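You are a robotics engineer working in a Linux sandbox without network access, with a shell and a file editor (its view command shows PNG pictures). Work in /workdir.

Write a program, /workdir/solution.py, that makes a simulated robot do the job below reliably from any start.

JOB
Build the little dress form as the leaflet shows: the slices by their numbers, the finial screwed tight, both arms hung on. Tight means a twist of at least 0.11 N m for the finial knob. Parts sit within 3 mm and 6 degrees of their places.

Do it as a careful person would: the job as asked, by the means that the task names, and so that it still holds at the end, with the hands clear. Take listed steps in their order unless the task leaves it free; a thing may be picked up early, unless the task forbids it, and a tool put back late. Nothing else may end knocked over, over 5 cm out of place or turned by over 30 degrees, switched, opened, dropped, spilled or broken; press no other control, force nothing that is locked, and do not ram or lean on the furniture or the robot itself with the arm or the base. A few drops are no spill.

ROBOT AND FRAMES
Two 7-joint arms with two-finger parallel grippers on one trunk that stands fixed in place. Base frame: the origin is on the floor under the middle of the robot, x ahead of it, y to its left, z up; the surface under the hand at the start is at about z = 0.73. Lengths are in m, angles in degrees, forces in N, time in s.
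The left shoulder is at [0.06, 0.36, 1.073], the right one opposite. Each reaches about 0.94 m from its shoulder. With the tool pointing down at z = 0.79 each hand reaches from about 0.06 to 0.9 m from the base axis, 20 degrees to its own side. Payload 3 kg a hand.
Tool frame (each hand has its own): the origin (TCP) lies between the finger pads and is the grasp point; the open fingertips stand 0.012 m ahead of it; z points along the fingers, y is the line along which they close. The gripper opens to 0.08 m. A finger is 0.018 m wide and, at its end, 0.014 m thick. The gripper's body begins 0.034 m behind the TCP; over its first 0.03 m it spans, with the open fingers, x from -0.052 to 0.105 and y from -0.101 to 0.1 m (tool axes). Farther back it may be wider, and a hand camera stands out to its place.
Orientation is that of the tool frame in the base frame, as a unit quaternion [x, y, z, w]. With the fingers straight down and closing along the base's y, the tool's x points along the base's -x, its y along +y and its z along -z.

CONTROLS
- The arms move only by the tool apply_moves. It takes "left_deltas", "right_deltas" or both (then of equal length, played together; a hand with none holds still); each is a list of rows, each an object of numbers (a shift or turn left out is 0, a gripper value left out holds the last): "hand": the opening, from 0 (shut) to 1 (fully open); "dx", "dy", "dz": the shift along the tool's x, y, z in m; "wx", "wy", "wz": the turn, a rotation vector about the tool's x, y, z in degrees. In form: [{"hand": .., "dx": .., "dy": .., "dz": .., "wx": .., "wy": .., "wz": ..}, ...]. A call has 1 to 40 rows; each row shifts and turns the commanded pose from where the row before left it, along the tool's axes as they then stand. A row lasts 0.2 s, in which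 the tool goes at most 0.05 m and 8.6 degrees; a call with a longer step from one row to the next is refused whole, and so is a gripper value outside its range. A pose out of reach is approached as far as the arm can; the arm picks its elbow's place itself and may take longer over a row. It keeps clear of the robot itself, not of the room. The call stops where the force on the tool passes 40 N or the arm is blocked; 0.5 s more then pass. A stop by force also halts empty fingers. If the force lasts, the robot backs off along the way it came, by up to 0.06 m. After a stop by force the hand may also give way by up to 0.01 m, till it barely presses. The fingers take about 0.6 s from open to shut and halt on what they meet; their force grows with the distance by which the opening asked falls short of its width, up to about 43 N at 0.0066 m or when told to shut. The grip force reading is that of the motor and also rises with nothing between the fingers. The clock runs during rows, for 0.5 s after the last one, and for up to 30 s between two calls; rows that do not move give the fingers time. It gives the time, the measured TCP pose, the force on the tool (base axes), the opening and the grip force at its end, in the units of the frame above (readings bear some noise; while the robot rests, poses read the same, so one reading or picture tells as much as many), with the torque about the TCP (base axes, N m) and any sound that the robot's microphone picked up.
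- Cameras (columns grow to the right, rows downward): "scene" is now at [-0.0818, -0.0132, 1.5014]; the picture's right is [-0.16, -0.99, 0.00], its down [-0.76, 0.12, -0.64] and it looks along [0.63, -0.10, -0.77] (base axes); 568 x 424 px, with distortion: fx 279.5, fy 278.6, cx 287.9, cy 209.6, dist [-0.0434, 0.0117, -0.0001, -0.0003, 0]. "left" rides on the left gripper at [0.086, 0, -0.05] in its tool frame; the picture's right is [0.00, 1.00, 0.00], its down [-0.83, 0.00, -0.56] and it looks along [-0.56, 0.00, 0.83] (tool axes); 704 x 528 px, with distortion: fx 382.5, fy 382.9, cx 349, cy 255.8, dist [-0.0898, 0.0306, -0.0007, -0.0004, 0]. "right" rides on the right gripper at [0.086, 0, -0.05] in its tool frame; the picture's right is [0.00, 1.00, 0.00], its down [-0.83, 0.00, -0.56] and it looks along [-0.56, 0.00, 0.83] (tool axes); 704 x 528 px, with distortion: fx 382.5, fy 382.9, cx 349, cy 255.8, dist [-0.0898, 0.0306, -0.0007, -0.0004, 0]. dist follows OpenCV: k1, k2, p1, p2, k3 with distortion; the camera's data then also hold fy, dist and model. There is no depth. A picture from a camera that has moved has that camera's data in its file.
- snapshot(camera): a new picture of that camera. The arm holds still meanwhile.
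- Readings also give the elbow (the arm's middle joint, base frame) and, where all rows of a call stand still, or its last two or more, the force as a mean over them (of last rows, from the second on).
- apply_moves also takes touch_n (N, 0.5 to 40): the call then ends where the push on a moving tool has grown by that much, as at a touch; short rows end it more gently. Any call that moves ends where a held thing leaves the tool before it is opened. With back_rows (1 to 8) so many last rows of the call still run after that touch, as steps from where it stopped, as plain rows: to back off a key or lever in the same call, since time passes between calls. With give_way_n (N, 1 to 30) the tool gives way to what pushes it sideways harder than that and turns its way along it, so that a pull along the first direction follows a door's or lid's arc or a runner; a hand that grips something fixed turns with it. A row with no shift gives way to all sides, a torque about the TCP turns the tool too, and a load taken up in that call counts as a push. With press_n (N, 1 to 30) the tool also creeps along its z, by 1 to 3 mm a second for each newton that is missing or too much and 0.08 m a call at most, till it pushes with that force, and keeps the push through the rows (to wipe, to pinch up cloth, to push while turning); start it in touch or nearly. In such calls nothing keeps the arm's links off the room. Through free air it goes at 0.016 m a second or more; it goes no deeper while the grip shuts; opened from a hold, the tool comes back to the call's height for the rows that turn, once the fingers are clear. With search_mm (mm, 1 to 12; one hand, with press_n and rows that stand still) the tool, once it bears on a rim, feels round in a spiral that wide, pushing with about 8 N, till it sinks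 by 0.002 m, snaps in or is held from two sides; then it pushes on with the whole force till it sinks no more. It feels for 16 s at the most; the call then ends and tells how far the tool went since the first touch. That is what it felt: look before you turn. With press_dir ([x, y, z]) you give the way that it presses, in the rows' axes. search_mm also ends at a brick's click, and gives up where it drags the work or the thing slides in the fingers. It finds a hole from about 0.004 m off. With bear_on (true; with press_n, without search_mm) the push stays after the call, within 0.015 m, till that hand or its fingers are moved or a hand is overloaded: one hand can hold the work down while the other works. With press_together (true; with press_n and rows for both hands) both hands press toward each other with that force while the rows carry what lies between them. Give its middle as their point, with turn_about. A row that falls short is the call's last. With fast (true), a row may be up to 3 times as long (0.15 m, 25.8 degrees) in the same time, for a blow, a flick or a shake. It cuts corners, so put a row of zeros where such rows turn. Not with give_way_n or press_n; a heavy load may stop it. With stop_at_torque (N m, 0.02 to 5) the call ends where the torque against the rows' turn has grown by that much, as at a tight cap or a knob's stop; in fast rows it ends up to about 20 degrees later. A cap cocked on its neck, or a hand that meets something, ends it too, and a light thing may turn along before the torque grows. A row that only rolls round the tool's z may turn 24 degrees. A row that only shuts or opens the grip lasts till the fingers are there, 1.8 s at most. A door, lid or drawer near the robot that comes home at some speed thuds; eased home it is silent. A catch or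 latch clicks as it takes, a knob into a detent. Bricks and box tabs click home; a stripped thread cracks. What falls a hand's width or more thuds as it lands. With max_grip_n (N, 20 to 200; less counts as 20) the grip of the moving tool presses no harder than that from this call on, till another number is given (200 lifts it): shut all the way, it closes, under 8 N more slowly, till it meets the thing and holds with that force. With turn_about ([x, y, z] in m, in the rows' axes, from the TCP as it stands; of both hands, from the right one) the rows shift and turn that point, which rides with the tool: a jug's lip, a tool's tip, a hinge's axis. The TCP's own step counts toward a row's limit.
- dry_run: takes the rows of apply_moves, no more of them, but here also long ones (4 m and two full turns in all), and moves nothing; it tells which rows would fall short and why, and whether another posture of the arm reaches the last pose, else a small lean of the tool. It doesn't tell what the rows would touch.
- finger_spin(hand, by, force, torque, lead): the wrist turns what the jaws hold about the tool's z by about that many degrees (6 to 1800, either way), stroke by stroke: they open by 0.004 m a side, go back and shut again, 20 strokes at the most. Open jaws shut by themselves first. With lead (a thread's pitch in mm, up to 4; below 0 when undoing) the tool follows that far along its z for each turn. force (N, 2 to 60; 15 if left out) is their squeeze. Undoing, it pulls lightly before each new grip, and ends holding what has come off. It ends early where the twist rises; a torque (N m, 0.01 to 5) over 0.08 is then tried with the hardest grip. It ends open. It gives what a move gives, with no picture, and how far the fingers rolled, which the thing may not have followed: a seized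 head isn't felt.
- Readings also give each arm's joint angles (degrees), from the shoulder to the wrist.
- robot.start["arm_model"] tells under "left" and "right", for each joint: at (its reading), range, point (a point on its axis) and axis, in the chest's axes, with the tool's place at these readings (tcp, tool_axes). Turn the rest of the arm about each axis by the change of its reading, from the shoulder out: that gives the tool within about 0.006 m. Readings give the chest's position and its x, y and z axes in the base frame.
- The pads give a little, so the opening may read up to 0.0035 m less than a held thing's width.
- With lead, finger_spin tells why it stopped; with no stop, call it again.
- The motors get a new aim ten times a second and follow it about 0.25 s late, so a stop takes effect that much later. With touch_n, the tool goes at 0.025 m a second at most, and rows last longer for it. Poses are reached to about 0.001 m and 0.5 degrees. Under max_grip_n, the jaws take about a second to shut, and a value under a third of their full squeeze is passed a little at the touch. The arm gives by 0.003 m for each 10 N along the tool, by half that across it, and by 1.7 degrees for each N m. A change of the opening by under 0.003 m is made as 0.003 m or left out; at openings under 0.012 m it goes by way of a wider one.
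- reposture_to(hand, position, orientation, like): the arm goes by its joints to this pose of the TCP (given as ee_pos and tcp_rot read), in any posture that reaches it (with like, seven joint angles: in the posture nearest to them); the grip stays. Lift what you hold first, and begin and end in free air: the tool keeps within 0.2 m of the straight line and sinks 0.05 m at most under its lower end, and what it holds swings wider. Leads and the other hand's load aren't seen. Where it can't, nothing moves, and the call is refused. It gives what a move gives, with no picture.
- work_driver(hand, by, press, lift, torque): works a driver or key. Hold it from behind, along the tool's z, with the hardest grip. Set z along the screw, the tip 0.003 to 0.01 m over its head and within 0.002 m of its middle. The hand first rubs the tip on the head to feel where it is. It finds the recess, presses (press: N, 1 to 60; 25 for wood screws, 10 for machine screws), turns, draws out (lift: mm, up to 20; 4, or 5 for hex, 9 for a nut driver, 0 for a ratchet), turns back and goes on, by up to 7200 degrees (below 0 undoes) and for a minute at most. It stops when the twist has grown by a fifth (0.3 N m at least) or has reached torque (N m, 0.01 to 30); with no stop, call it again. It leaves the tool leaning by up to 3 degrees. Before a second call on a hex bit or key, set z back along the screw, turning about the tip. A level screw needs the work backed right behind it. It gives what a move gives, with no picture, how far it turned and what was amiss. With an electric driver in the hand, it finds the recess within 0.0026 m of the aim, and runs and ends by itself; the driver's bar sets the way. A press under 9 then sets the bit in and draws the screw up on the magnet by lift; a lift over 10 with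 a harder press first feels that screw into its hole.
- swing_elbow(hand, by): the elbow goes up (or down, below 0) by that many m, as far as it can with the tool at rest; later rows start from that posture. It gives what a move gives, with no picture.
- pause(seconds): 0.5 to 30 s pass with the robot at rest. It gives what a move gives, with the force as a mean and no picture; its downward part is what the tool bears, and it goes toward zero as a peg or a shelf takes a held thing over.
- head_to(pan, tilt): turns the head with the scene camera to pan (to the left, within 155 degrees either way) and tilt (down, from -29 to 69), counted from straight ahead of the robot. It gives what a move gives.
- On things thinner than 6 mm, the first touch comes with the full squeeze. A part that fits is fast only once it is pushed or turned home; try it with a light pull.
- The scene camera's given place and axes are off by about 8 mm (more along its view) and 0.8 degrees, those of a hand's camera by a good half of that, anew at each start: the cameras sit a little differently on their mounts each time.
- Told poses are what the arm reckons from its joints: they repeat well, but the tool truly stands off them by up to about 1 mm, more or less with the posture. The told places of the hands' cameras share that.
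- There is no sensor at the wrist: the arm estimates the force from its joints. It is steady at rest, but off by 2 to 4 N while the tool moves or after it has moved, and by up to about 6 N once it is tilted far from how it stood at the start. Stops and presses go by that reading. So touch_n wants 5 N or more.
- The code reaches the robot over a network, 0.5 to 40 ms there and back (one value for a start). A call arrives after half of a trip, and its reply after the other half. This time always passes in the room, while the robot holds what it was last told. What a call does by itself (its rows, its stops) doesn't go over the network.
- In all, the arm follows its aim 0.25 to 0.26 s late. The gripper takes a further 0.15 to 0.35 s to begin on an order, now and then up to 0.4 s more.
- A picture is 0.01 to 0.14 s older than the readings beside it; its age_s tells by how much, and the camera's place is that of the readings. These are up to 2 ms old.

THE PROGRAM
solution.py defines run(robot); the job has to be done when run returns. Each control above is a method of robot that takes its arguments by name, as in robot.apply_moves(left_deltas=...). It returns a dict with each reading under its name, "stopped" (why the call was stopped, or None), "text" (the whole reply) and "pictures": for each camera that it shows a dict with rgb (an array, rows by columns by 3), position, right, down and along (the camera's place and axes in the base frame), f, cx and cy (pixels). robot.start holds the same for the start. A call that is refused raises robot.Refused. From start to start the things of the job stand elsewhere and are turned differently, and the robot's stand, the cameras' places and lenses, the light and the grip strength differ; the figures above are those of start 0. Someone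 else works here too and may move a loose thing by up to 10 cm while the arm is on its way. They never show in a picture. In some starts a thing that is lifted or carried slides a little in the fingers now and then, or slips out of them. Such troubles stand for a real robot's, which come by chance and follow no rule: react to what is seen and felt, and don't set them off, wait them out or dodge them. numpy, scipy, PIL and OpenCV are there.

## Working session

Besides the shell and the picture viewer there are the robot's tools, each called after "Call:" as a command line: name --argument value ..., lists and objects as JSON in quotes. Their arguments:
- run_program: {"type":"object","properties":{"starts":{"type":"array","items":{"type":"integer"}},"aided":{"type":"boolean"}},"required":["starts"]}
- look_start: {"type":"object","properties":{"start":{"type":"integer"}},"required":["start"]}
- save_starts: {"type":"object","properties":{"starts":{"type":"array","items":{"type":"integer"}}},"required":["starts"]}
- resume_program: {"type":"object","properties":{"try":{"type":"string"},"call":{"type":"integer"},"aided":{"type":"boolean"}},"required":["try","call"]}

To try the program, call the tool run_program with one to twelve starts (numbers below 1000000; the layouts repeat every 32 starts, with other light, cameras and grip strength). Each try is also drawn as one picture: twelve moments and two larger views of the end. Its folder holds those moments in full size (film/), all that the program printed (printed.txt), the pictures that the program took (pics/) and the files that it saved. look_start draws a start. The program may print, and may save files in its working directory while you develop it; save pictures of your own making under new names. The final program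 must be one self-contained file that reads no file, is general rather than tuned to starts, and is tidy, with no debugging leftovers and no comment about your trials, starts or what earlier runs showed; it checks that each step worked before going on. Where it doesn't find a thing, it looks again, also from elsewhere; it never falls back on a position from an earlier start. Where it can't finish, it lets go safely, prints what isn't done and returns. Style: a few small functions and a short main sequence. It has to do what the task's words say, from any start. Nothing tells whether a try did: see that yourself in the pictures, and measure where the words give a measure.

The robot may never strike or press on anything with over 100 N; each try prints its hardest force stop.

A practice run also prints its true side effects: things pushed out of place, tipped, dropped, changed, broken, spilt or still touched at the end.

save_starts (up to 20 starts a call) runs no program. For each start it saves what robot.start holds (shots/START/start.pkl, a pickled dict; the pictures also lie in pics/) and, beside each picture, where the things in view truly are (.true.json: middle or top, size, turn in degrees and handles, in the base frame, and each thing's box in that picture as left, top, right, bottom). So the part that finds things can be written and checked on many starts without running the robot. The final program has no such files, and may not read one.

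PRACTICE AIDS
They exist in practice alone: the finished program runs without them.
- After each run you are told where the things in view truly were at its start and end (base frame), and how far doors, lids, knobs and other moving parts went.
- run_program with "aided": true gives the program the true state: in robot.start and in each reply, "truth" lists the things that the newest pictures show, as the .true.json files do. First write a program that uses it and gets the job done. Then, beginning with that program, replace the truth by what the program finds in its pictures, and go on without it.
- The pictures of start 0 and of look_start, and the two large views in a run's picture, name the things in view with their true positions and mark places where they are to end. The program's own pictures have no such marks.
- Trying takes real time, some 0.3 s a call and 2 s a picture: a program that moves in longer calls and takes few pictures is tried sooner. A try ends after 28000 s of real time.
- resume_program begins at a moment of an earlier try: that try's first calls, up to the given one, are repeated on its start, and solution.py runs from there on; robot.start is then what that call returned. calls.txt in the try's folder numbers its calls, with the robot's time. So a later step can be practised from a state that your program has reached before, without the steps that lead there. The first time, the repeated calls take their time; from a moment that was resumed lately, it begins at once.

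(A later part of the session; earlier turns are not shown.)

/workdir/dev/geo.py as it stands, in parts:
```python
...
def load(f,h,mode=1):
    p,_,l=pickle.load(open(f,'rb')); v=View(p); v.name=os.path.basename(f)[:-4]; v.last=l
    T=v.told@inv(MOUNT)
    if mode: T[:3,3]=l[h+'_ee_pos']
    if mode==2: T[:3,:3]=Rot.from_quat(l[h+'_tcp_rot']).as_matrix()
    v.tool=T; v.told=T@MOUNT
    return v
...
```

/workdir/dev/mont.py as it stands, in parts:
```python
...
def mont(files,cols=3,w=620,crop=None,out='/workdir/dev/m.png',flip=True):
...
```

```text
left [0.36 0.46 1.12] [ 0.3 -0.7  0. ] [-0.    0.   -0.11] None [-5.8, -45.5, -10.2, 150.9, -7.5, 74.3, -10.9]
right [ 0.36 -0.46  1.12] [0.2 0.8 0.5] [-0.11  0.    0.  ] None [-5.8, -45.5, -10.3, 151.0, -7.5, 74.2, -11.0]
left [0.546 0.387 1.002] [-0.5 -1.   0.5] [-0.1  -0.14 -0.24] None [1.6, -0.7, -4.5, 128.5, -0.7, 61.2, -2.3]
left [0.552 0.15  1.002] [-0.  -0.7 -0. ] [ 0.01 -0.1  -0.21] None [14.5, 6.9, 8.4, 118.9, 1.1, 63.2, 12.4]
left [0.558 0.272 0.897] [-0.3 -0.2  0.1] [-0.37  0.01 -0.07] None [0.7, 8.3, 8.1, 138.4, 17.7, 30.8, -86.3]
left [0.56  0.255 0.921] [-0.3 -0.5 -0.2] [ 0.03 -0.15 -0.11] None [11.4, 23.1, -1.6, 107.7, 5.9, 80.9, 7.2]
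left [0.537 0.274 0.905] [ 1.1 -0.1  0.2] [0.26 0.33 0.14] None [21.8, 5.3, -10.4, 140.1, -8.0, 34.8, 97.8]
left [0.36 0.46 1.12] [ 0.1 -0.4  0.2] [ 0.   -0.11  0.11] None [18.6, -51.9, -29.0, 149.9, -22.9, 79.0, 4.2]
right [ 0.558 -0.273  1.002] [-0.2  0.1 -0.1] [ 0.11 -0.25  0.01] None [5.8, 2.1, 3.7, 125.0, 1.4, 61.8, 8.8]
right [ 0.554 -0.036  1.002] [-0.7  0.  -0.6] [-0.12 -0.11  0.21] None [19.1, 16.4, 14.3, 106.2, -0.4, 66.3, 23.5]
right [ 0.562 -0.159  0.897] [-0.  -0.2 -0.8] [-0.19 -0.02  0.29] None [-0.1, 13.2, 20.4, 132.9, 9.8, 29.8, -68.4]
right [ 0.567 -0.145  0.921] [-0.5  0.2 -0.5] [-0.08 -0.15 -0.14] None [13.1, 28.9, 7.3, 99.0, 7.3, 82.7, 17.4]
right [ 0.548 -0.162  0.905] [-0.2  0.3 -0.5] [-0.06  0.02  0.01] None [28.8, 11.4, -5.7, 130.9, -7.2, 39.3, 108.8]
right [ 0.36 -0.46  1.12] [ 0.3 -0.7  0.1] [ 0.   -0.23  0.11] None [18.9, -52.2, -29.4, 150.0, -23.3, 79.1, 4.5]

start 26: the program ran to its end; ended at 37 s after 25 calls; force stops 0; side effects: none; picture: runs/007_start26/film.png
truly, at the start (base frame, m): dress form stand middle [0.639, 0.072, 0.78], turned 67.0 degrees; hem slice middle [0.662, -0.104, 0.753], turned 172.0 degrees; hip slice middle [0.496, 0.483, 0.752], turned 146.0 degrees; belly slice middle [0.586, -0.293, 0.753], turned 102.0 degrees; waist slice middle [0.66, 0.218, 0.753], turned -96.0 degrees; midriff slice middle [0.447, -0.208, 0.753], turned 79.0 degrees; rib slice middle [0.67, 0.31, 0.753], turned 163.0 degrees; bust slice middle [0.528, 0.26, 0.753], turned 132.0 degrees; shoulder slice middle [0.468, -0.322, 0.754], turned -94.0 degrees; form neck middle [0.587, 0.363, 0.759], turned -124.0 degrees; neck disc middle [0.459, 0.038, 0.749], turned -89.0 degrees; form arm middle [0.68, -0.364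, 0.797], turned -89.0 degrees; form arm middle [0.678, -0.264, 0.797], turned 91.0 degrees; finial knob middle [0.486, -0.01, 0.75], turned -110.0 degrees; green work board middle [0.574, 0.04, 0.782], turned -89.0 degrees; dress form leaflet middle [0.9, -0.01, 0.863], turned -97.0 degrees
truly, at the end (base frame, m): dress form stand middle [0.639, 0.072, 0.78], turned 67.0 degrees; hem slice middle [0.662, -0.104, 0.753], turned 172.0 degrees; hip slice middle [0.496, 0.483, 0.752], turned 146.0 degrees; belly slice middle [0.586, -0.293, 0.753], turned 102.0 degrees; waist slice middle [0.66, 0.218, 0.753], turned -96.0 degrees; midriff slice middle [0.447, -0.208, 0.753], turned 79.0 degrees; rib slice middle [0.67, 0.31, 0.753], turned 163.0 degrees; bust slice middle [0.528, 0.26, 0.753], turned 132.0 degrees; shoulder slice middle [0.468, -0.322, 0.754], turned -94.0 degrees; form neck middle [0.587, 0.363, 0.759], turned -124.0 degrees; neck disc middle [0.459, 0.038, 0.749], turned -89.0 degrees; form arm middle [0.68, -0.364, 0.797], turned -89.0 degrees; form arm middle [0.678, -0.264, 0.797], turned 91.0 degrees; finial knob middle [0.486, -0.01, 0.75], turned -110.0 degrees
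left [0.36 0.46 1.12] [ 0.2 -0.1  0. ] [-0.    0.   -0.11] None [-8.7, -45.2, -8.0, 150.9, -5.8, 74.0, -12.6]
right [ 0.36 -0.46  1.12] [0.7 0.2 0.1] [ 0.11  0.11 -0.  ] None [-1.2, -46.2, -14.0, 150.8, -10.5, 74.9, -8.2]
left [0.493 0.37  1.002] [-0.4 -0.3  0.1] [ 0.01 -0.14 -0.11] None [-1.5, -9.5, 0.3, 138.6, -0.1, 60.1, -1.1]
left [0.499 0.133 1.002] [-0.1 -0.4 -0.1] [-0.22 -0.08 -0.23] None [11.8, 0.3, 14.9, 127.3, 2.7, 61.4, 15.4]
left [0.505 0.255 0.897] [-0.4  0.5 -0.1] [-0.13  0.12 -0.01] None [5.9, 1.7, 6.5, 147.5, 20.8, 28.3, -85.8]
left [0.507 0.238 0.921] [-0.4 -0.7 -0.5] [-0.03  0.07  0.11] None [10.4, 16.0, 2.3, 118.8, 6.2, 77.0, 9.5]
left [0.484 0.257 0.905] [ 0.1 -0.3 -0. ] [-0.02 -0.06 -0.01] None [14.3, -1.5, 0.3, 148.7, -10.4, 33.7, 103.3]
left [0.36 0.46 1.12] [ 0.4 -0.4  0.1] [ 0.11 -0.23 -0.  ] None [14.3, -50.4, -25.9, 150.3, -20.1, 77.7, 1.4]
right [ 0.505 -0.29   1.002] [-0.1 -0.3 -0. ] [-0.13 -0.02  0.22] None [10.7, -6.8, -2.3, 135.6, 1.3, 60.4, 7.9]
right [ 0.501 -0.053  1.002] [0.7 0.2 0.3] [ 0.12 -0.09 -0.  ] None [23.1, 7.1, 11.0, 118.8, 2.5, 62.7, 22.8]
right [ 0.509 -0.176  0.897] [ 0.5 -0.1  0.3] [ 0.21 -0.13  0.25] None [11.7, 5.1, 9.7, 143.7, 18.8, 26.6, -75.0]
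right [ 0.514 -0.162  0.921] [0.5 0.  0.5] [-0.14 -0.04  0.08] None [17.8, 19.8, 2.0, 113.2, 10.1, 77.7, 15.1]
right [ 0.495 -0.179  0.905] [ 0.1 -0.3  0.3] [-0.22 -0.16 -0.14] None [27.8, 3.6, -4.1, 142.0, -9.5, 36.0, 111.3]
right [ 0.36 -0.46  1.12] [ 0.8 -0.7  0.7] [-0.   -0.11 -0.11] None [22.7, -54.0, -32.1, 149.7, -25.8, 80.5, 6.9]

start 28: the program ran to its end; ended at 38 s after 25 calls; force stops 0; side effects: none; picture: runs/007_start28/film.png
truly, at the start (base frame, m): dress form stand middle [0.825, 0.044, 0.78], turned 88.0 degrees; hem slice middle [0.766, -0.118, 0.753], turned -2.0 degrees; hip slice middle [0.611, 0.423, 0.753], turned 138.0 degrees; belly slice middle [0.744, -0.301, 0.753], turned 163.0 degrees; waist slice middle [0.808, 0.192, 0.753], turned 132.0 degrees; midriff slice middle [0.642, -0.186, 0.753], turned 3.0 degrees; rib slice middle [0.761, 0.376, 0.753], turned 80.0 degrees; bust slice middle [0.695, 0.216, 0.753], turned -51.0 degrees; shoulder slice middle [0.571, -0.327, 0.754], turned 63.0 degrees; form neck middle [0.555, 0.319, 0.759], turned -79.0 degrees; neck disc middle [0.599, 0.03, 0.749], turned -90.0 degrees; form arm middle [0.818, -0.373, 0.797], turned -90.0 degrees; form arm middle [0.817, -0.273, 0.797], turned 90.0 degrees; finial knob middle [0.65, -0.096, 0.75], turned -61.0 degrees; green work board middle [0.714, 0.031, 0.782], turned -90.0 degrees
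truly, at the end (base frame, m): dress form stand middle [0.825, 0.044, 0.78], turned 88.0 degrees; hem slice middle [0.766, -0.118, 0.753], turned -2.0 degrees; hip slice middle [0.611, 0.423, 0.753], turned 138.0 degrees; belly slice middle [0.744, -0.301, 0.753], turned 163.0 degrees; waist slice middle [0.808, 0.192, 0.753], turned 132.0 degrees; midriff slice middle [0.642, -0.186, 0.753], turned 3.0 degrees; rib slice middle [0.761, 0.376, 0.753], turned 80.0 degrees; bust slice middle [0.695, 0.216, 0.753], turned -51.0 degrees; shoulder slice middle [0.571, -0.327, 0.754], turned 63.0 degrees; form neck middle [0.555, 0.319, 0.759], turned -79.0 degrees; neck disc middle [0.599, 0.03, 0.749], turned -90.0 degrees; form arm middle [0.818, -0.373, 0.797], turned -90.0 degrees; form arm middle [0.817, -0.273, 0.797], turned 90.0 degrees; finial knob middle [0.65, -0.096, 0.75], turned -61.0 degrees
left [0.36 0.46 1.12] [ 0.5 -0.5  0.1] [-0.   -0.11 -0.11] None [-5.1, -45.7, -10.9, 151.0, -8.0, 74.3, -10.5]
right [ 0.36 -0.46  1.12] [0.7 0.1 0. ] [ 0.11  0.11 -0.11] None [-6.6, -45.4, -9.6, 150.9, -7.2, 74.3, -11.5]
left [0.639 0.361 1.002] [-0.7  0.1 -0.1] [-0.12 -0.02  0.11] None [3.7, 14.3, -4.1, 108.5, 1.0, 66.5, -0.8]
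left [0.64  0.124 1.002] [-0.5 -0.1  0.2] [ 0.02  0.13 -0.1 ] None [17.0, 22.4, 5.4, 96.7, -0.1, 70.1, 12.3]
left [0.647 0.247 0.897] [ 0.2  0.3 -0.4] [ 0.04 -0.03 -0.11] None [-5.8, 21.4, 15.4, 119.5, 7.9, 36.7, -77.7]
left [0.651 0.231 0.921] [ 0.4 -0.3 -0.6] [ 0.08 -0.15  0.14] None [10.8, 39.3, -0.5, 80.9, 5.8, 91.4, 8.7]
left [0.63  0.249 0.905] [ 0.1 -0.7 -0.4] [ 0.3   0.08 -0.18] None [28.9, 19.2, -17.2, 120.6, -0.2, 41.0, 92.8]
left [0.36 0.46 1.12] [0.9 0.5 0.3] [-0.11 -0.23  0.  ] None [20.0, -52.8, -30.1, 149.9, -24.0, 79.5, 5.2]
right [ 0.639 -0.299  1.002] [-0.2  0.2  0.4] [-0.24 -0.14  0.1 ] None [4.2, 14.7, 1.7, 108.0, 0.8, 66.4, 5.6]
right [ 0.64  -0.062  1.002] [0.3 0.4 0. ] [-0.11  0.11 -0.14] None [18.2, 27.1, 10.1, 89.8, -1.8, 72.3, 18.1]
right [ 0.647 -0.185  0.897] [ 0.5  0.3 -0.6] [ 0.11  0.12 -0.15] None [-5.5, 23.8, 21.2, 117.3, 2.4, 36.0, -68.4]
right [ 0.651 -0.169  0.921] [-0.1  0.2  0.3] [-0.14 -0.15  0.08] None [11.6, 42.3, 5.0, 76.3, 5.3, 92.4, 15.1]
right [ 0.63  -0.187  0.905] [-0.6 -0.8 -0.7] [ 0.06  0.35 -0.16] None [29.9, 21.1, -12.4, 116.7, -1.5, 43.5, 99.2]
right [ 0.36 -0.46  1.12] [ 0.9 -0.1  0.1] [0. 0. 0.] None [18.4, -51.9, -28.9, 149.9, -22.8, 79.2, 4.1]
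```

```bash
cd /workdir/runs; ls; cat *_start11/printed.txt *_start28/printed.txt
```

```text
002_start1
004_start0
005_start0
006_start0
007_start1
007_start11
007_start15
007_start16
007_start20
007_start25
007_start26
007_start28
007_start4
007_start5
007_start8
007_start9
left [0.36 0.46 1.12] [ 0.5 -0.1  0.5] [-0.   -0.11 -0.11] None [-3.4, -45.9, -12.3, 151.0, -9.1, 74.4, -9.5]
right [ 0.36 -0.46  1.12] [ 0.6 -0.1  0.2] [-0.    0.   -0.11] None [-8.6, -45.2, -8.1, 151.0, -6.0, 74.0, -12.7]
left [0.358 0.329 1.002] [-0.1  0.1  0.8] [ 0.11 -0.02  0.01] None [5.9, -34.9, -0.5, 161.0, 0.8, 63.0, 5.1]
left [0.351 0.092 1.002] [ 0.2 -0.2  0.2] [-0.02 -0.1   0.13] None [21.9, -17.7, 18.7, 146.1, 11.7, 59.2, 22.6]
left [0.359 0.216 0.897] [0.1 0.6 0.3] [ 0.13 -0.11 -0.12] None [33.9, -18.9, -10.5, 171.5, 15.7, 21.9, -70.4]
left [0.366 0.202 0.921] [-0.1  0.4 -0.3] [ 0.08 -0.04  0.14] None [18.3, -2.6, 3.2, 144.5, 12.3, 69.0, 13.7]
left [0.348 0.22  0.905] [ 0.2 -0.  -0.2] [-0.09  0.03  0.16] None [7.3, -21.9, 24.1, 168.7, 6.0, 33.6, 104.5]
left [0.36 0.46 1.12] [ 0.5 -0.1  0.4] [-0.11  0.    0.  ] None [10.3, -49.0, -23.0, 150.5, -17.7, 76.8, -1.0]
right [ 0.335 -0.331  1.002] [ 0.5 -0.8  0.3] [ 0.02  0.09 -0.23] None [0.9, -40.4, 4.7, 164.4, 4.0, 65.3, 2.0]
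right [ 0.345 -0.094  1.002] [1.1 0.1 0.8] [0.22 0.15 0.  ] None [16.3, -19.4, 24.6, 146.9, 14.3, 60.1, 20.9]
right [ 0.351 -0.215  0.897] [ 1.   0.7 -0.2] [-0.19  0.14  0.13] None [30.1, -20.3, -4.8, 172.8, 18.9, 22.5, -71.5]
right [ 0.352 -0.197  0.921] [ 0.3 -0.4  0.5] [ 0.14  0.07 -0.08] None [13.2, -4.3, 9.8, 146.6, 13.5, 68.6, 14.2]
right [ 0.327 -0.217  0.905] [-0.9 -1.  -0.4] [-0.15  0.09  0.02] None [4.6, -27.2, 32.0, 171.6, 15.3, 35.1, 100.5]
right [ 0.36 -0.46  1.12] [ 0.8 -0.7  0.5] [ 0.11 -0.11 -0.11] None [3.4, -47.2, -17.7, 150.8, -13.5, 75.4, -5.5]
left [0.36 0.46 1.12] [ 0.5 -0.5  0.1] [-0.   -0.11 -0.11] None [-5.1, -45.7, -10.9, 151.0, -8.0, 74.3, -10.5]
right [ 0.36 -0.46  1.12] [0.7 0.1 0. ] [ 0.11  0.11 -0.11] None [-6.6, -45.4, -9.6, 150.9, -7.2, 74.3, -11.5]
left [0.639 0.361 1.002] [-0.7  0.1 -0.1] [-0.12 -0.02  0.11] None [3.7, 14.3, -4.1, 108.5, 1.0, 66.5, -0.8]
left [0.64  0.124 1.002] [-0.5 -0.1  0.2] [ 0.02  0.13 -0.1 ] None [17.0, 22.4, 5.4, 96.7, -0.1, 70.1, 12.3]
left [0.647 0.247 0.897] [ 0.2  0.3 -0.4] [ 0.04 -0.03 -0.11] None [-5.8, 21.4, 15.4, 119.5, 7.9, 36.7, -77.7]
left [0.651 0.231 0.921] [ 0.4 -0.3 -0.6] [ 0.08 -0.15  0.14] None [10.8, 39.3, -0.5, 80.9, 5.8, 91.4, 8.7]
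left [0.63  0.249 0.905] [ 0.1 -0.7 -0.4] [ 0.3   0.08 -0.18] None [28.9, 19.2, -17.2, 120.6, -0.2, 41.0, 92.8]
left [0.36 0.46 1.12] [0.9 0.5 0.3] [-0.11 -0.23  0.  ] None [20.0, -52.8, -30.1, 149.9, -24.0, 79.5, 5.2]
right [ 0.639 -0.299  1.002] [-0.2  0.2  0.4] [-0.24 -0.14  0.1 ] None [4.2, 14.7, 1.7, 108.0, 0.8, 66.4, 5.6]
right [ 0.64  -0.062  1.002] [0.3 0.4 0. ] [-0.11  0.11 -0.14] None [18.2, 27.1, 10.1, 89.8, -1.8, 72.3, 18.1]
right [ 0.647 -0.185  0.897] [ 0.5  0.3 -0.6] [ 0.11  0.12 -0.15] None [-5.5, 23.8, 21.2, 117.3, 2.4, 36.0, -68.4]
right [ 0.651 -0.169  0.921] [-0.1  0.2  0.3] [-0.14 -0.15  0.08] None [11.6, 42.3, 5.0, 76.3, 5.3, 92.4, 15.1]
right [ 0.63  -0.187  0.905] [-0.6 -0.8 -0.7] [ 0.06  0.35 -0.16] None [29.9, 21.1, -12.4, 116.7, -1.5, 43.5, 99.2]
right [ 0.36 -0.46  1.12] [ 0.9 -0.1  0.1] [0. 0. 0.] None [18.4, -51.9, -28.9, 149.9, -22.8, 79.2, 4.1]
```

```bash
cd /workdir; ls; ls dev src runs; cat src/a_geom.py; cat dev/mk.sh; cat dev/e_survey.py
```

```text
__pycache__
dev
pics
runs
shots
solution.py
src
start0
dev:
calib0.py
cam0.py
e_survey.py
g2.py
g3.py
g4.py
geo.pkl
geo.py
lib0.py
m.png
m2.png
mk.sh
mont.py
t1.py
truth.py

runs:
002_start1
004_start0
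005_start0
006_start0
007_start1
007_start11
007_start15
007_start16
007_start20
007_start25
007_start26
007_start28
007_start4
007_start5
007_start8
007_start9

src:
a_geom.py
import itertools

import cv2
import numpy as np
from numpy.linalg import inv, norm
from scipy.ndimage import gaussian_filter1d
from scipy.optimize import least_squares
from scipy.spatial import ConvexHull
from scipy.spatial.transform import Rotation

MM = 0.001
UP = np.array([0.0, 0.0, 1.0])


class Trouble(Exception):
    """A step did not work out."""


# ---------------------------------------------------------------- poses (4 x 4 matrices)

def shift(x=0.0, y=0.0, z=0.0):
    pose = np.eye(4)
    pose[:3, 3] = x, y, z
    return pose


def screw(six):
    """The pose of a shift and a rotation vector."""
    pose = shift(*six[:3])
    pose[:3, :3] = cv2.Rodrigues(np.array(six[3:6], float))[0]
    return pose


def unscrew(pose):
    return np.r_[pose[:3, 3], Rotation.from_matrix(pose[:3, :3]).as_rotvec()]


def turn(axis, degrees):
    return screw(np.radians(degrees) * np.eye(6)[3 + "xyz".index(axis)])


def placed(pose, position):
    """The same orientation at another position."""
    return shift(*(position - pose[:3, 3])) @ pose


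def apply(pose, points):
    return np.asarray(points) @ pose[:3, :3].T + pose[:3, 3]


def unit(vectors):
    return vectors / np.maximum(norm(vectors, axis=-1, keepdims=True), 1e-12)


def angle(a, b):
    return np.degrees(np.arccos(np.clip(unit(a) @ unit(b), -1, 1)))


def heading(vector):
    return np.degrees(np.arctan2(vector[1], vector[0]))


def wrap(degrees, period=360):
    return (degrees + period / 2) % period - period / 2


DOWN = turn("y", 180)
#!/bin/bash
# usage: mk.sh expfile parts...   -> /workdir/solution.py
cd /workdir/src; e=$1; shift
cat "$@" > /workdir/solution.py; [ -n "$e" ] && cat /workdir/dev/$e >> /workdir/solution.py
python3 -m py_compile /workdir/solution.py

import pickle
MOUNT = shift(0.086, 0, -0.05) @ turn("y", -34.2) @ turn("z", 90)
class H:
    def __init__(s, robot, side):
        s.r, s.side = robot, side; s.read(robot.start); s.aim = s.pose.copy()
    def read(s, reply):
        s.reply = reply
        s.pose = shift(*reply[s.side + "_ee_pos"]); s.pose[:3,:3] = Rotation.from_quat(reply[s.side + "_tcp_rot"]).as_matrix()
    def go(s, T):
        d = unscrew(inv(s.aim) @ T); n = int(max(1, np.ceil(norm(d[:3]) / 0.048), np.ceil(np.degrees(norm(d[3:])) / 8.4)))
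        P = [s.aim @ screw(d * i / n) for i in range(n + 1)]
        rows = [dict(zip("dx dy dz wx wy wz".split(), map(float, unscrew(inv(a) @ b) * [1,1,1,57.29578,57.29578,57.29578]))) for a, b in zip(P, P[1:])] + [{"dx": 0}] * 2
        s.read(s.r.apply_moves(**{s.side + "_deltas": rows})); s.aim = T
        e = unscrew(inv(T) @ s.pose)
        print(s.side, T[:3,3].round(3), (e[:3]*1e3).round(1), np.degrees(e[3:]).round(2), s.reply["stopped"], s.reply[s.side + "_joint angles"])
        if norm(e[:3]) > 0.004: s.aim = s.pose.copy()
    def snap(s, out):
        r = s.r.snapshot(camera=s.side); out.append((s.side, r["pictures"][s.side], {k: v for k, v in s.reply.items() if k != "pictures"}))
def lookat(target, dist, yaw, pitch):
    T = shift(*target) @ turn("z", yaw) @ turn("y", pitch - 55.8) @ DOWN @ placed(MOUNT, np.zeros(3))
    return T @ shift(z=-dist) @ inv(MOUNT)
def run(robot):
    hands = {s: H(robot, s) for s in ("left", "right")}; out = []
    sg = dict(left=1, right=-1)
    for s, h in hands.items(): h.go(shift(0.36, 0.46 * sg[s], 1.12) @ DOWN)
    r = robot.snapshot(camera="scene"); out.append(("scene", r["pictures"]["scene"], r.get("truth")))
    b = [t for t in robot.start["truth"] if t["name"] == "green work board"][0]
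    B = shift(*b["centre"][:2], 0.739) @ turn("z", b["yaw"] + 90)
    for s, h in hands.items():
        k = sg[s]
        for x, y, dist, yaw, pitch in [(0.0, 0.33, 0.36, 0, 65), (0.0, 0.08, 0.36, -10, 65), (-0.05, 0.12, 0.27, -80, 45), (-0.1, 0.2, 0.27, 0, 88), (-0.07, 0.3, 0.27, 80, 50)]:
            h.go(lookat(apply(B, (x, y * k, 0)), dist, yaw * k, pitch)); h.snap(out)
        h.go(shift(0.36, 0.46 * k, 1.12) @ DOWN)
    pickle.dump((out, robot.start["truth"]), open("survey.pkl", "wb"))
```

```bash
cd /workdir; cat dev/calib0.py; cat dev/geo.py; cat dev/mont.py; cat dev/truth.py
```

```text
import numpy as np, cv2, pickle, glob
from scipy.spatial.transform import Rotation as Rot
from scipy.optimize import least_squares
def pose(p=(0,0,0),R=np.eye(3)):
    T=np.eye(4); T[:3,:3]=R; T[:3,3]=p; return T
def twist(v): return pose(v[:3],Rot.from_rotvec(v[3:6]).as_matrix())
def app(T,P): return np.asarray(P)@T[:3,:3].T+T[:3,3]
inv=np.linalg.inv
class View:
    def __init__(s,pic):
        s.pic=pic; s.rgb=pic['rgb'].astype(np.float32)
        s.told=pose(pic['position'],Rot.from_matrix(np.array([pic['right'],pic['down'],pic['along']]).T).as_matrix()); s.T=s.told
    def proj(s,P,T=None):
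        pic=s.pic; q=app(inv(s.T if T is None else T),P)
        z=np.maximum(q[...,2],1e-3)
        x,y=q[...,0]/z,q[...,1]/z; r2=np.minimum(x*x+y*y,3); k1,k2,p1,p2,k3=pic['dist']
        k=1+r2*(k1+r2*(k2+r2*k3))
        return np.stack([pic['f']*(x*k+2*p1*x*y+p2*(r2+2*x*x))+pic['cx'],pic['fy']*(y*k+p1*(r2+2*y*y)+2*p2*x*y)+pic['cy']],-1)
    def ray(s,uv):
        p=s.pic; K=np.array([[p['f'],0,p['cx']],[0,p['fy'],p['cy']],[0,0,1]])
        n=cv2.undistortPointsIter(np.asarray(uv,float).reshape(-1,1,2),K,np.array(p['dist']),None,None,(3,30,1e-9)).reshape(-1,2)
        return np.c_[n,np.ones(len(n))]@s.T[:3,:3].T
    def sample(s,uv,img=None):
        img=s.rgb if img is None else img
        sh=uv.shape[:-1]; u=uv.reshape(-1,sh[-1],2).astype(np.float32)
        return cv2.remap(img,u[...,0],u[...,1],cv2.INTER_CUBIC).reshape(sh+img.shape[2:])
def green(c): return (c[...,1]>1.08*c[...,0])&(c[...,1]>c[...,2])
XS=np.arange(-0.15,0.151,0.05); YS=np.arange(-0.425,0.44,0.05)
def segs():
    A=[((x,y+0.025,0),(1,0,0)) for x in XS for y in YS[:-1]]+[((x+0.025,y,0),(0,1,0)) for x in XS[:-1] for y in YS]
    A=np.array(A); return A[:,0],A[:,1]
def measure(v,B,reach):
    C,N=segs(); D=np.cross(N,(0,0,1))
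    o=np.linspace(-reach,reach,int(reach/0.00025)*2+1); a=np.linspace(-0.018,0.018,25)
    P=C[:,None,None]+o[None,:,None,None]*N[:,None,None]+a[None,None,:,None]*D[:,None,None]
    uv=v.proj(app(B,P))
    ok=((uv>2)&(uv<[701,525])).all((1,2,3))
    if not ok.any(): return C[:0],N[:0],C[:0]
    C,N,uv=C[ok],N[ok],uv[ok]
    c=v.sample(uv); g=green(c).mean((1,2))
    prof=np.log(np.maximum(c.sum(-1),0)+3).mean(-1)
    from scipy.ndimage import gaussian_filter1d as gf
    r=gf(prof,2,axis=1,mode='nearest')-gf(prof,8,axis=1,mode='nearest')
    i=r[:,1:-1].argmax(1)+1; k=np.arange(len(r))
    a0,a1,a2=r[k,i-1],r[k,i],r[k,i+1]
    off=o[i]+0.00025*np.clip(0.5*(a0-a2)/np.minimum(a0-2*a1+a2,-1e-9),-1,1)
    ok=(g>0.98)&(a1>0.03)
    return C[ok],N[ok],v.ray(v.proj(app(B,C+off[:,None]*N)))[ok]@v.T[:3,:3]
def resid(T,B,m):
    C,N,d=m; M=inv(B)@T; d=d@M[:3,:3].T; P=M[:3,3]-d*(M[2,3]/d[:,2])[:,None]
    return ((P-C)*N).sum(1)
def calibrate(views,B0,fixz=False,verbose=True):
    x=np.zeros(10)
    def Bof(x): return B0@twist([x[6],x[7],0 if fixz else x[9],0,0,x[8]])
    for reach in (0.012,0.006,0.003,0.003):
        for v in views: v.T=v.told@twist(x)
        M=[measure(v,Bof(x),reach) for v in views]
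        f=lambda x:np.concatenate([resid(v.told@twist(x),Bof(x),m) for v,m in zip(views,M)]+[x*0.01])*1e3
        x=least_squares(f,x,loss='cauchy',f_scale=reach*150).x
    for v in views: v.T=v.told@twist(x)
    if verbose:
      print('mount mm',(x[:3]*1e3).round(2),'deg',np.degrees(x[3:6]).round(3),'board',Bof(x)[:3,3].round(4),np.degrees(x[8]).round(2))
    return x,Bof(x),M
def own(v,B,m):
    x=least_squares(lambda x:resid(pose(x[:3])@v.T@twist(np.r_[0,0,0,x[3:]]),B,m)*1e3,np.zeros(6),loss='cauchy',f_scale=0.2).x
    return x,pose(x[:3])@v.T@twist(np.r_[0,0,0,x[3:]])
if __name__=='__main__':
    F=[f for f in sorted(glob.glob('../runs/004_start0/*_[ab].pkl'))]+glob.glob('../runs/005_start0/*_pre.pkl')
    V=[View(pickle.load(open(f,'rb'))[0]) for f in F]
    x,B,M=calibrate(V,pose((0.575,-0.11,0.739)))
    for f,v,m in zip(F,V,M):
        r=resid(v.T,B,m)*1e3
        if len(r)<8: continue
        y,T=own(v,B,m); r2=resid(T,B,m)*1e3
        print(f[-16:],len(r),'rms %.2f own %.3f'%(np.median(abs(r))*1.5,np.median(abs(r2))*1.5),(y[:3]*1e3).round(2),np.degrees(y[3:]).round(2))
    C=np.concatenate([m[0] for m in M]);N=np.concatenate([m[1] for m in M]);r=np.concatenate([resid(v.T,B,m) for v,m in zip(V,M)])*1e3
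    for ax in (0,1):
        s=N[:,ax]==1
        print([(float(round(c,3)),int((abs(C[s,ax]-c)<1e-6).sum()),float(np.median(r[s][abs(C[s,ax]-c)<1e-6]).round(2))) for c in np.unique(C[s,ax].round(6))])
from calib0 import *
import os
MOUNT=pose((0.086,0,-0.05),Rot.from_matrix(np.array([[0,1,0],[-0.827,0,-0.562],[-0.562,0,0.827]]).T).as_matrix())
def load(f,h,mode=1):
    p,_,l=pickle.load(open(f,'rb')); v=View(p); v.name=os.path.basename(f)[:-4]; v.last=l
    T=v.told@inv(MOUNT)
    if mode: T[:3,3]=l[h+'_ee_pos']
    if mode==2: T[:3,:3]=Rot.from_quat(l[h+'_tcp_rot']).as_matrix()
    v.tool=T; v.told=T@MOUNT
    return v
def rect(v,F,hx,hy,res,axes=(0,1)):
    a,b=np.meshgrid(np.arange(-hx,hx+1e-9,res),-np.arange(-hy,hy+1e-9,res))
    P=np.zeros(a.shape+(3,)); P[...,axes[0]]=a; P[...,axes[1]]=b
    return np.clip(v.sample(v.proj(app(F,P))),0,255).astype(np.uint8)
def Z(d): return Rot.from_euler('z',d,degrees=True).as_matrix()
if __name__=='__main__':
  out={}
  for h in ('left','right'):
    for mode in (0,2,1):
        V=[load(f,h,mode) for f in sorted(glob.glob('../runs/006_start0/%s_*.pkl'%h[0]))]
        x,B,M=calibrate(V,pose((0.575,-0.11,0.739)))
        r=np.concatenate([resid(v.T,B,m) for v,m in zip(V,M)])*1e3
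        print(h,mode,np.median(abs(r))*1.5, np.sqrt(np.mean(np.minimum(r**2,1))))
    for v,m in zip(V,M):
        if len(m[0])>15: v.T=own(v,B,m)[1]
        out[v.name]=v
    out[h]=x
  pickle.dump(out,open('geo.pkl','wb'))
import sys,cv2,numpy as np
def mont(files,cols=3,w=620,crop=None,out='/workdir/dev/m.png',flip=True):
    T=[]
    for f in files:
        im=cv2.imread(f) if isinstance(f,str) else f
        if crop: im=im[crop[1]:crop[3],crop[0]:crop[2]]
        if flip: im=im[::-1,::-1]
        im=cv2.resize(im,(w,int(w*im.shape[0]/im.shape[1])),interpolation=cv2.INTER_CUBIC if w>im.shape[1] else cv2.INTER_AREA)
        if isinstance(f,str): cv2.putText(im,f[-28:],(4,14),0,0.5,(0,255,255),1)
        T.append(im)
    while len(T)%cols: T.append(0*T[0])
    cv2.imwrite(out,np.vstack([np.hstack(T[i:i+cols]) for i in range(0,len(T),cols)]))
import json,glob,pickle
def things(s):
    out={}
    for c in ('scene','left','right'):
        for t in json.load(open(f'/workdir/shots/{s}/pics/000_{c}.true.json'))['things']:
            out[(t['name'],tuple(t['centre']))]=t
    return list(out.values())
```

```bash
cd /workdir/dev; python3 -c "
import pickle,cv2,numpy as np
from mont import mont
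out,truth=pickle.load(open('../runs/007_start1/survey.pkl','rb'))
for t in truth: print(t)
ims=[cv2.resize(o[1]['rgb'][...,::-1],(704,528)) if i else cv2.resize(o[1]['rgb'][::-1,::-1,::-1],(704,528)) for i,o in enumerate(out)]
mont(ims,cols=3,w=600)
"
```

```text
{'name': 'dress form stand', 'centre': [0.496, -0.126, 0.78], 'size': [0.13, 0.13, 0.083], 'yaw': 25.0, 'tilt': 0, 'foot_top_z': [0.739, 0.822]}
{'name': 'hem slice', 'centre': [0.563, -0.288, 0.753], 'size': [0.088, 0.057, 0.028], 'yaw': -84.0, 'tilt': 0, 'foot_top_z': [0.739, 0.767]}
{'name': 'hip slice', 'centre': [0.301, 0.198, 0.753], 'size': [0.088, 0.057, 0.028], 'yaw': -145.0, 'tilt': 0, 'foot_top_z': [0.739, 0.767]}
{'name': 'belly slice', 'centre': [0.453, -0.436, 0.753], 'size': [0.08, 0.052, 0.028], 'yaw': 136.0, 'tilt': 0, 'foot_top_z': [0.739, 0.767]}
{'name': 'waist slice', 'centre': [0.551, 0.124, 0.753], 'size': [0.066, 0.044, 0.028], 'yaw': -10.0, 'tilt': 0, 'foot_top_z': [0.739, 0.767]}
{'name': 'midriff slice', 'centre': [0.349, -0.327, 0.753], 'size': [0.074, 0.052, 0.028], 'yaw': 154.0, 'tilt': 0, 'foot_top_z': [0.739, 0.767]}
{'name': 'rib slice', 'centre': [0.566, 0.239, 0.753], 'size': [0.08, 0.058, 0.028], 'yaw': -66.0, 'tilt': 0, 'foot_top_z': [0.739, 0.767]}
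{'name': 'bust slice', 'centre': [0.483, 0.026, 0.753], 'size': [0.092, 0.058, 0.028], 'yaw': 0.0, 'tilt': 0, 'foot_top_z': [0.739, 0.767]}
{'name': 'shoulder slice', 'centre': [0.285, -0.497, 0.754], 'size': [0.1, 0.049, 0.03], 'yaw': 85.0, 'tilt': 0, 'foot_top_z': [0.739, 0.769]}
{'name': 'form neck', 'centre': [0.347, 0.295, 0.759], 'size': [0.031, 0.031, 0.04], 'yaw': -70.0, 'tilt': 0, 'foot_top_z': [0.739, 0.779]}
{'name': 'neck disc', 'centre': [0.311, -0.119, 0.749], 'size': [0.029, 0.029, 0.005], 'yaw': -89.0, 'tilt': 0, 'foot_top_z': [0.747, 0.752]}
{'name': 'form arm', 'centre': [0.534, -0.519, 0.797], 'size': [0.044, 0.021, 0.096], 'yaw': -89.0, 'tilt': 2, 'foot_top_z': [0.748, 0.846]}
{'name': 'form arm', 'centre': [0.531, -0.42, 0.797], 'size': [0.044, 0.021, 0.096], 'yaw': 91.0, 'tilt': 2, 'foot_top_z': [0.748, 0.846]}
{'name': 'finial knob', 'centre': [0.267, -0.148, 0.75], 'size': [0.022, 0.022, 0.029], 'yaw': -32.0, 'tilt': 90, 'foot_top_z': [0.739, 0.761]}
{'name': 'green work board', 'centre': [0.426, -0.116, 0.782], 'size': [0.88, 0.33, 0.104], 'yaw': -89.0, 'tilt': 0, 'foot_top_z': [0.73, 0.834]}
{'name': 'dress form leaflet', 'centre': [0.75, -0.11, 0.863], 'size': [0.42, 0.193, 0.265], 'yaw': -91.0, 'tilt': 0, 'foot_top_z': [0.73, 0.995]}
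```

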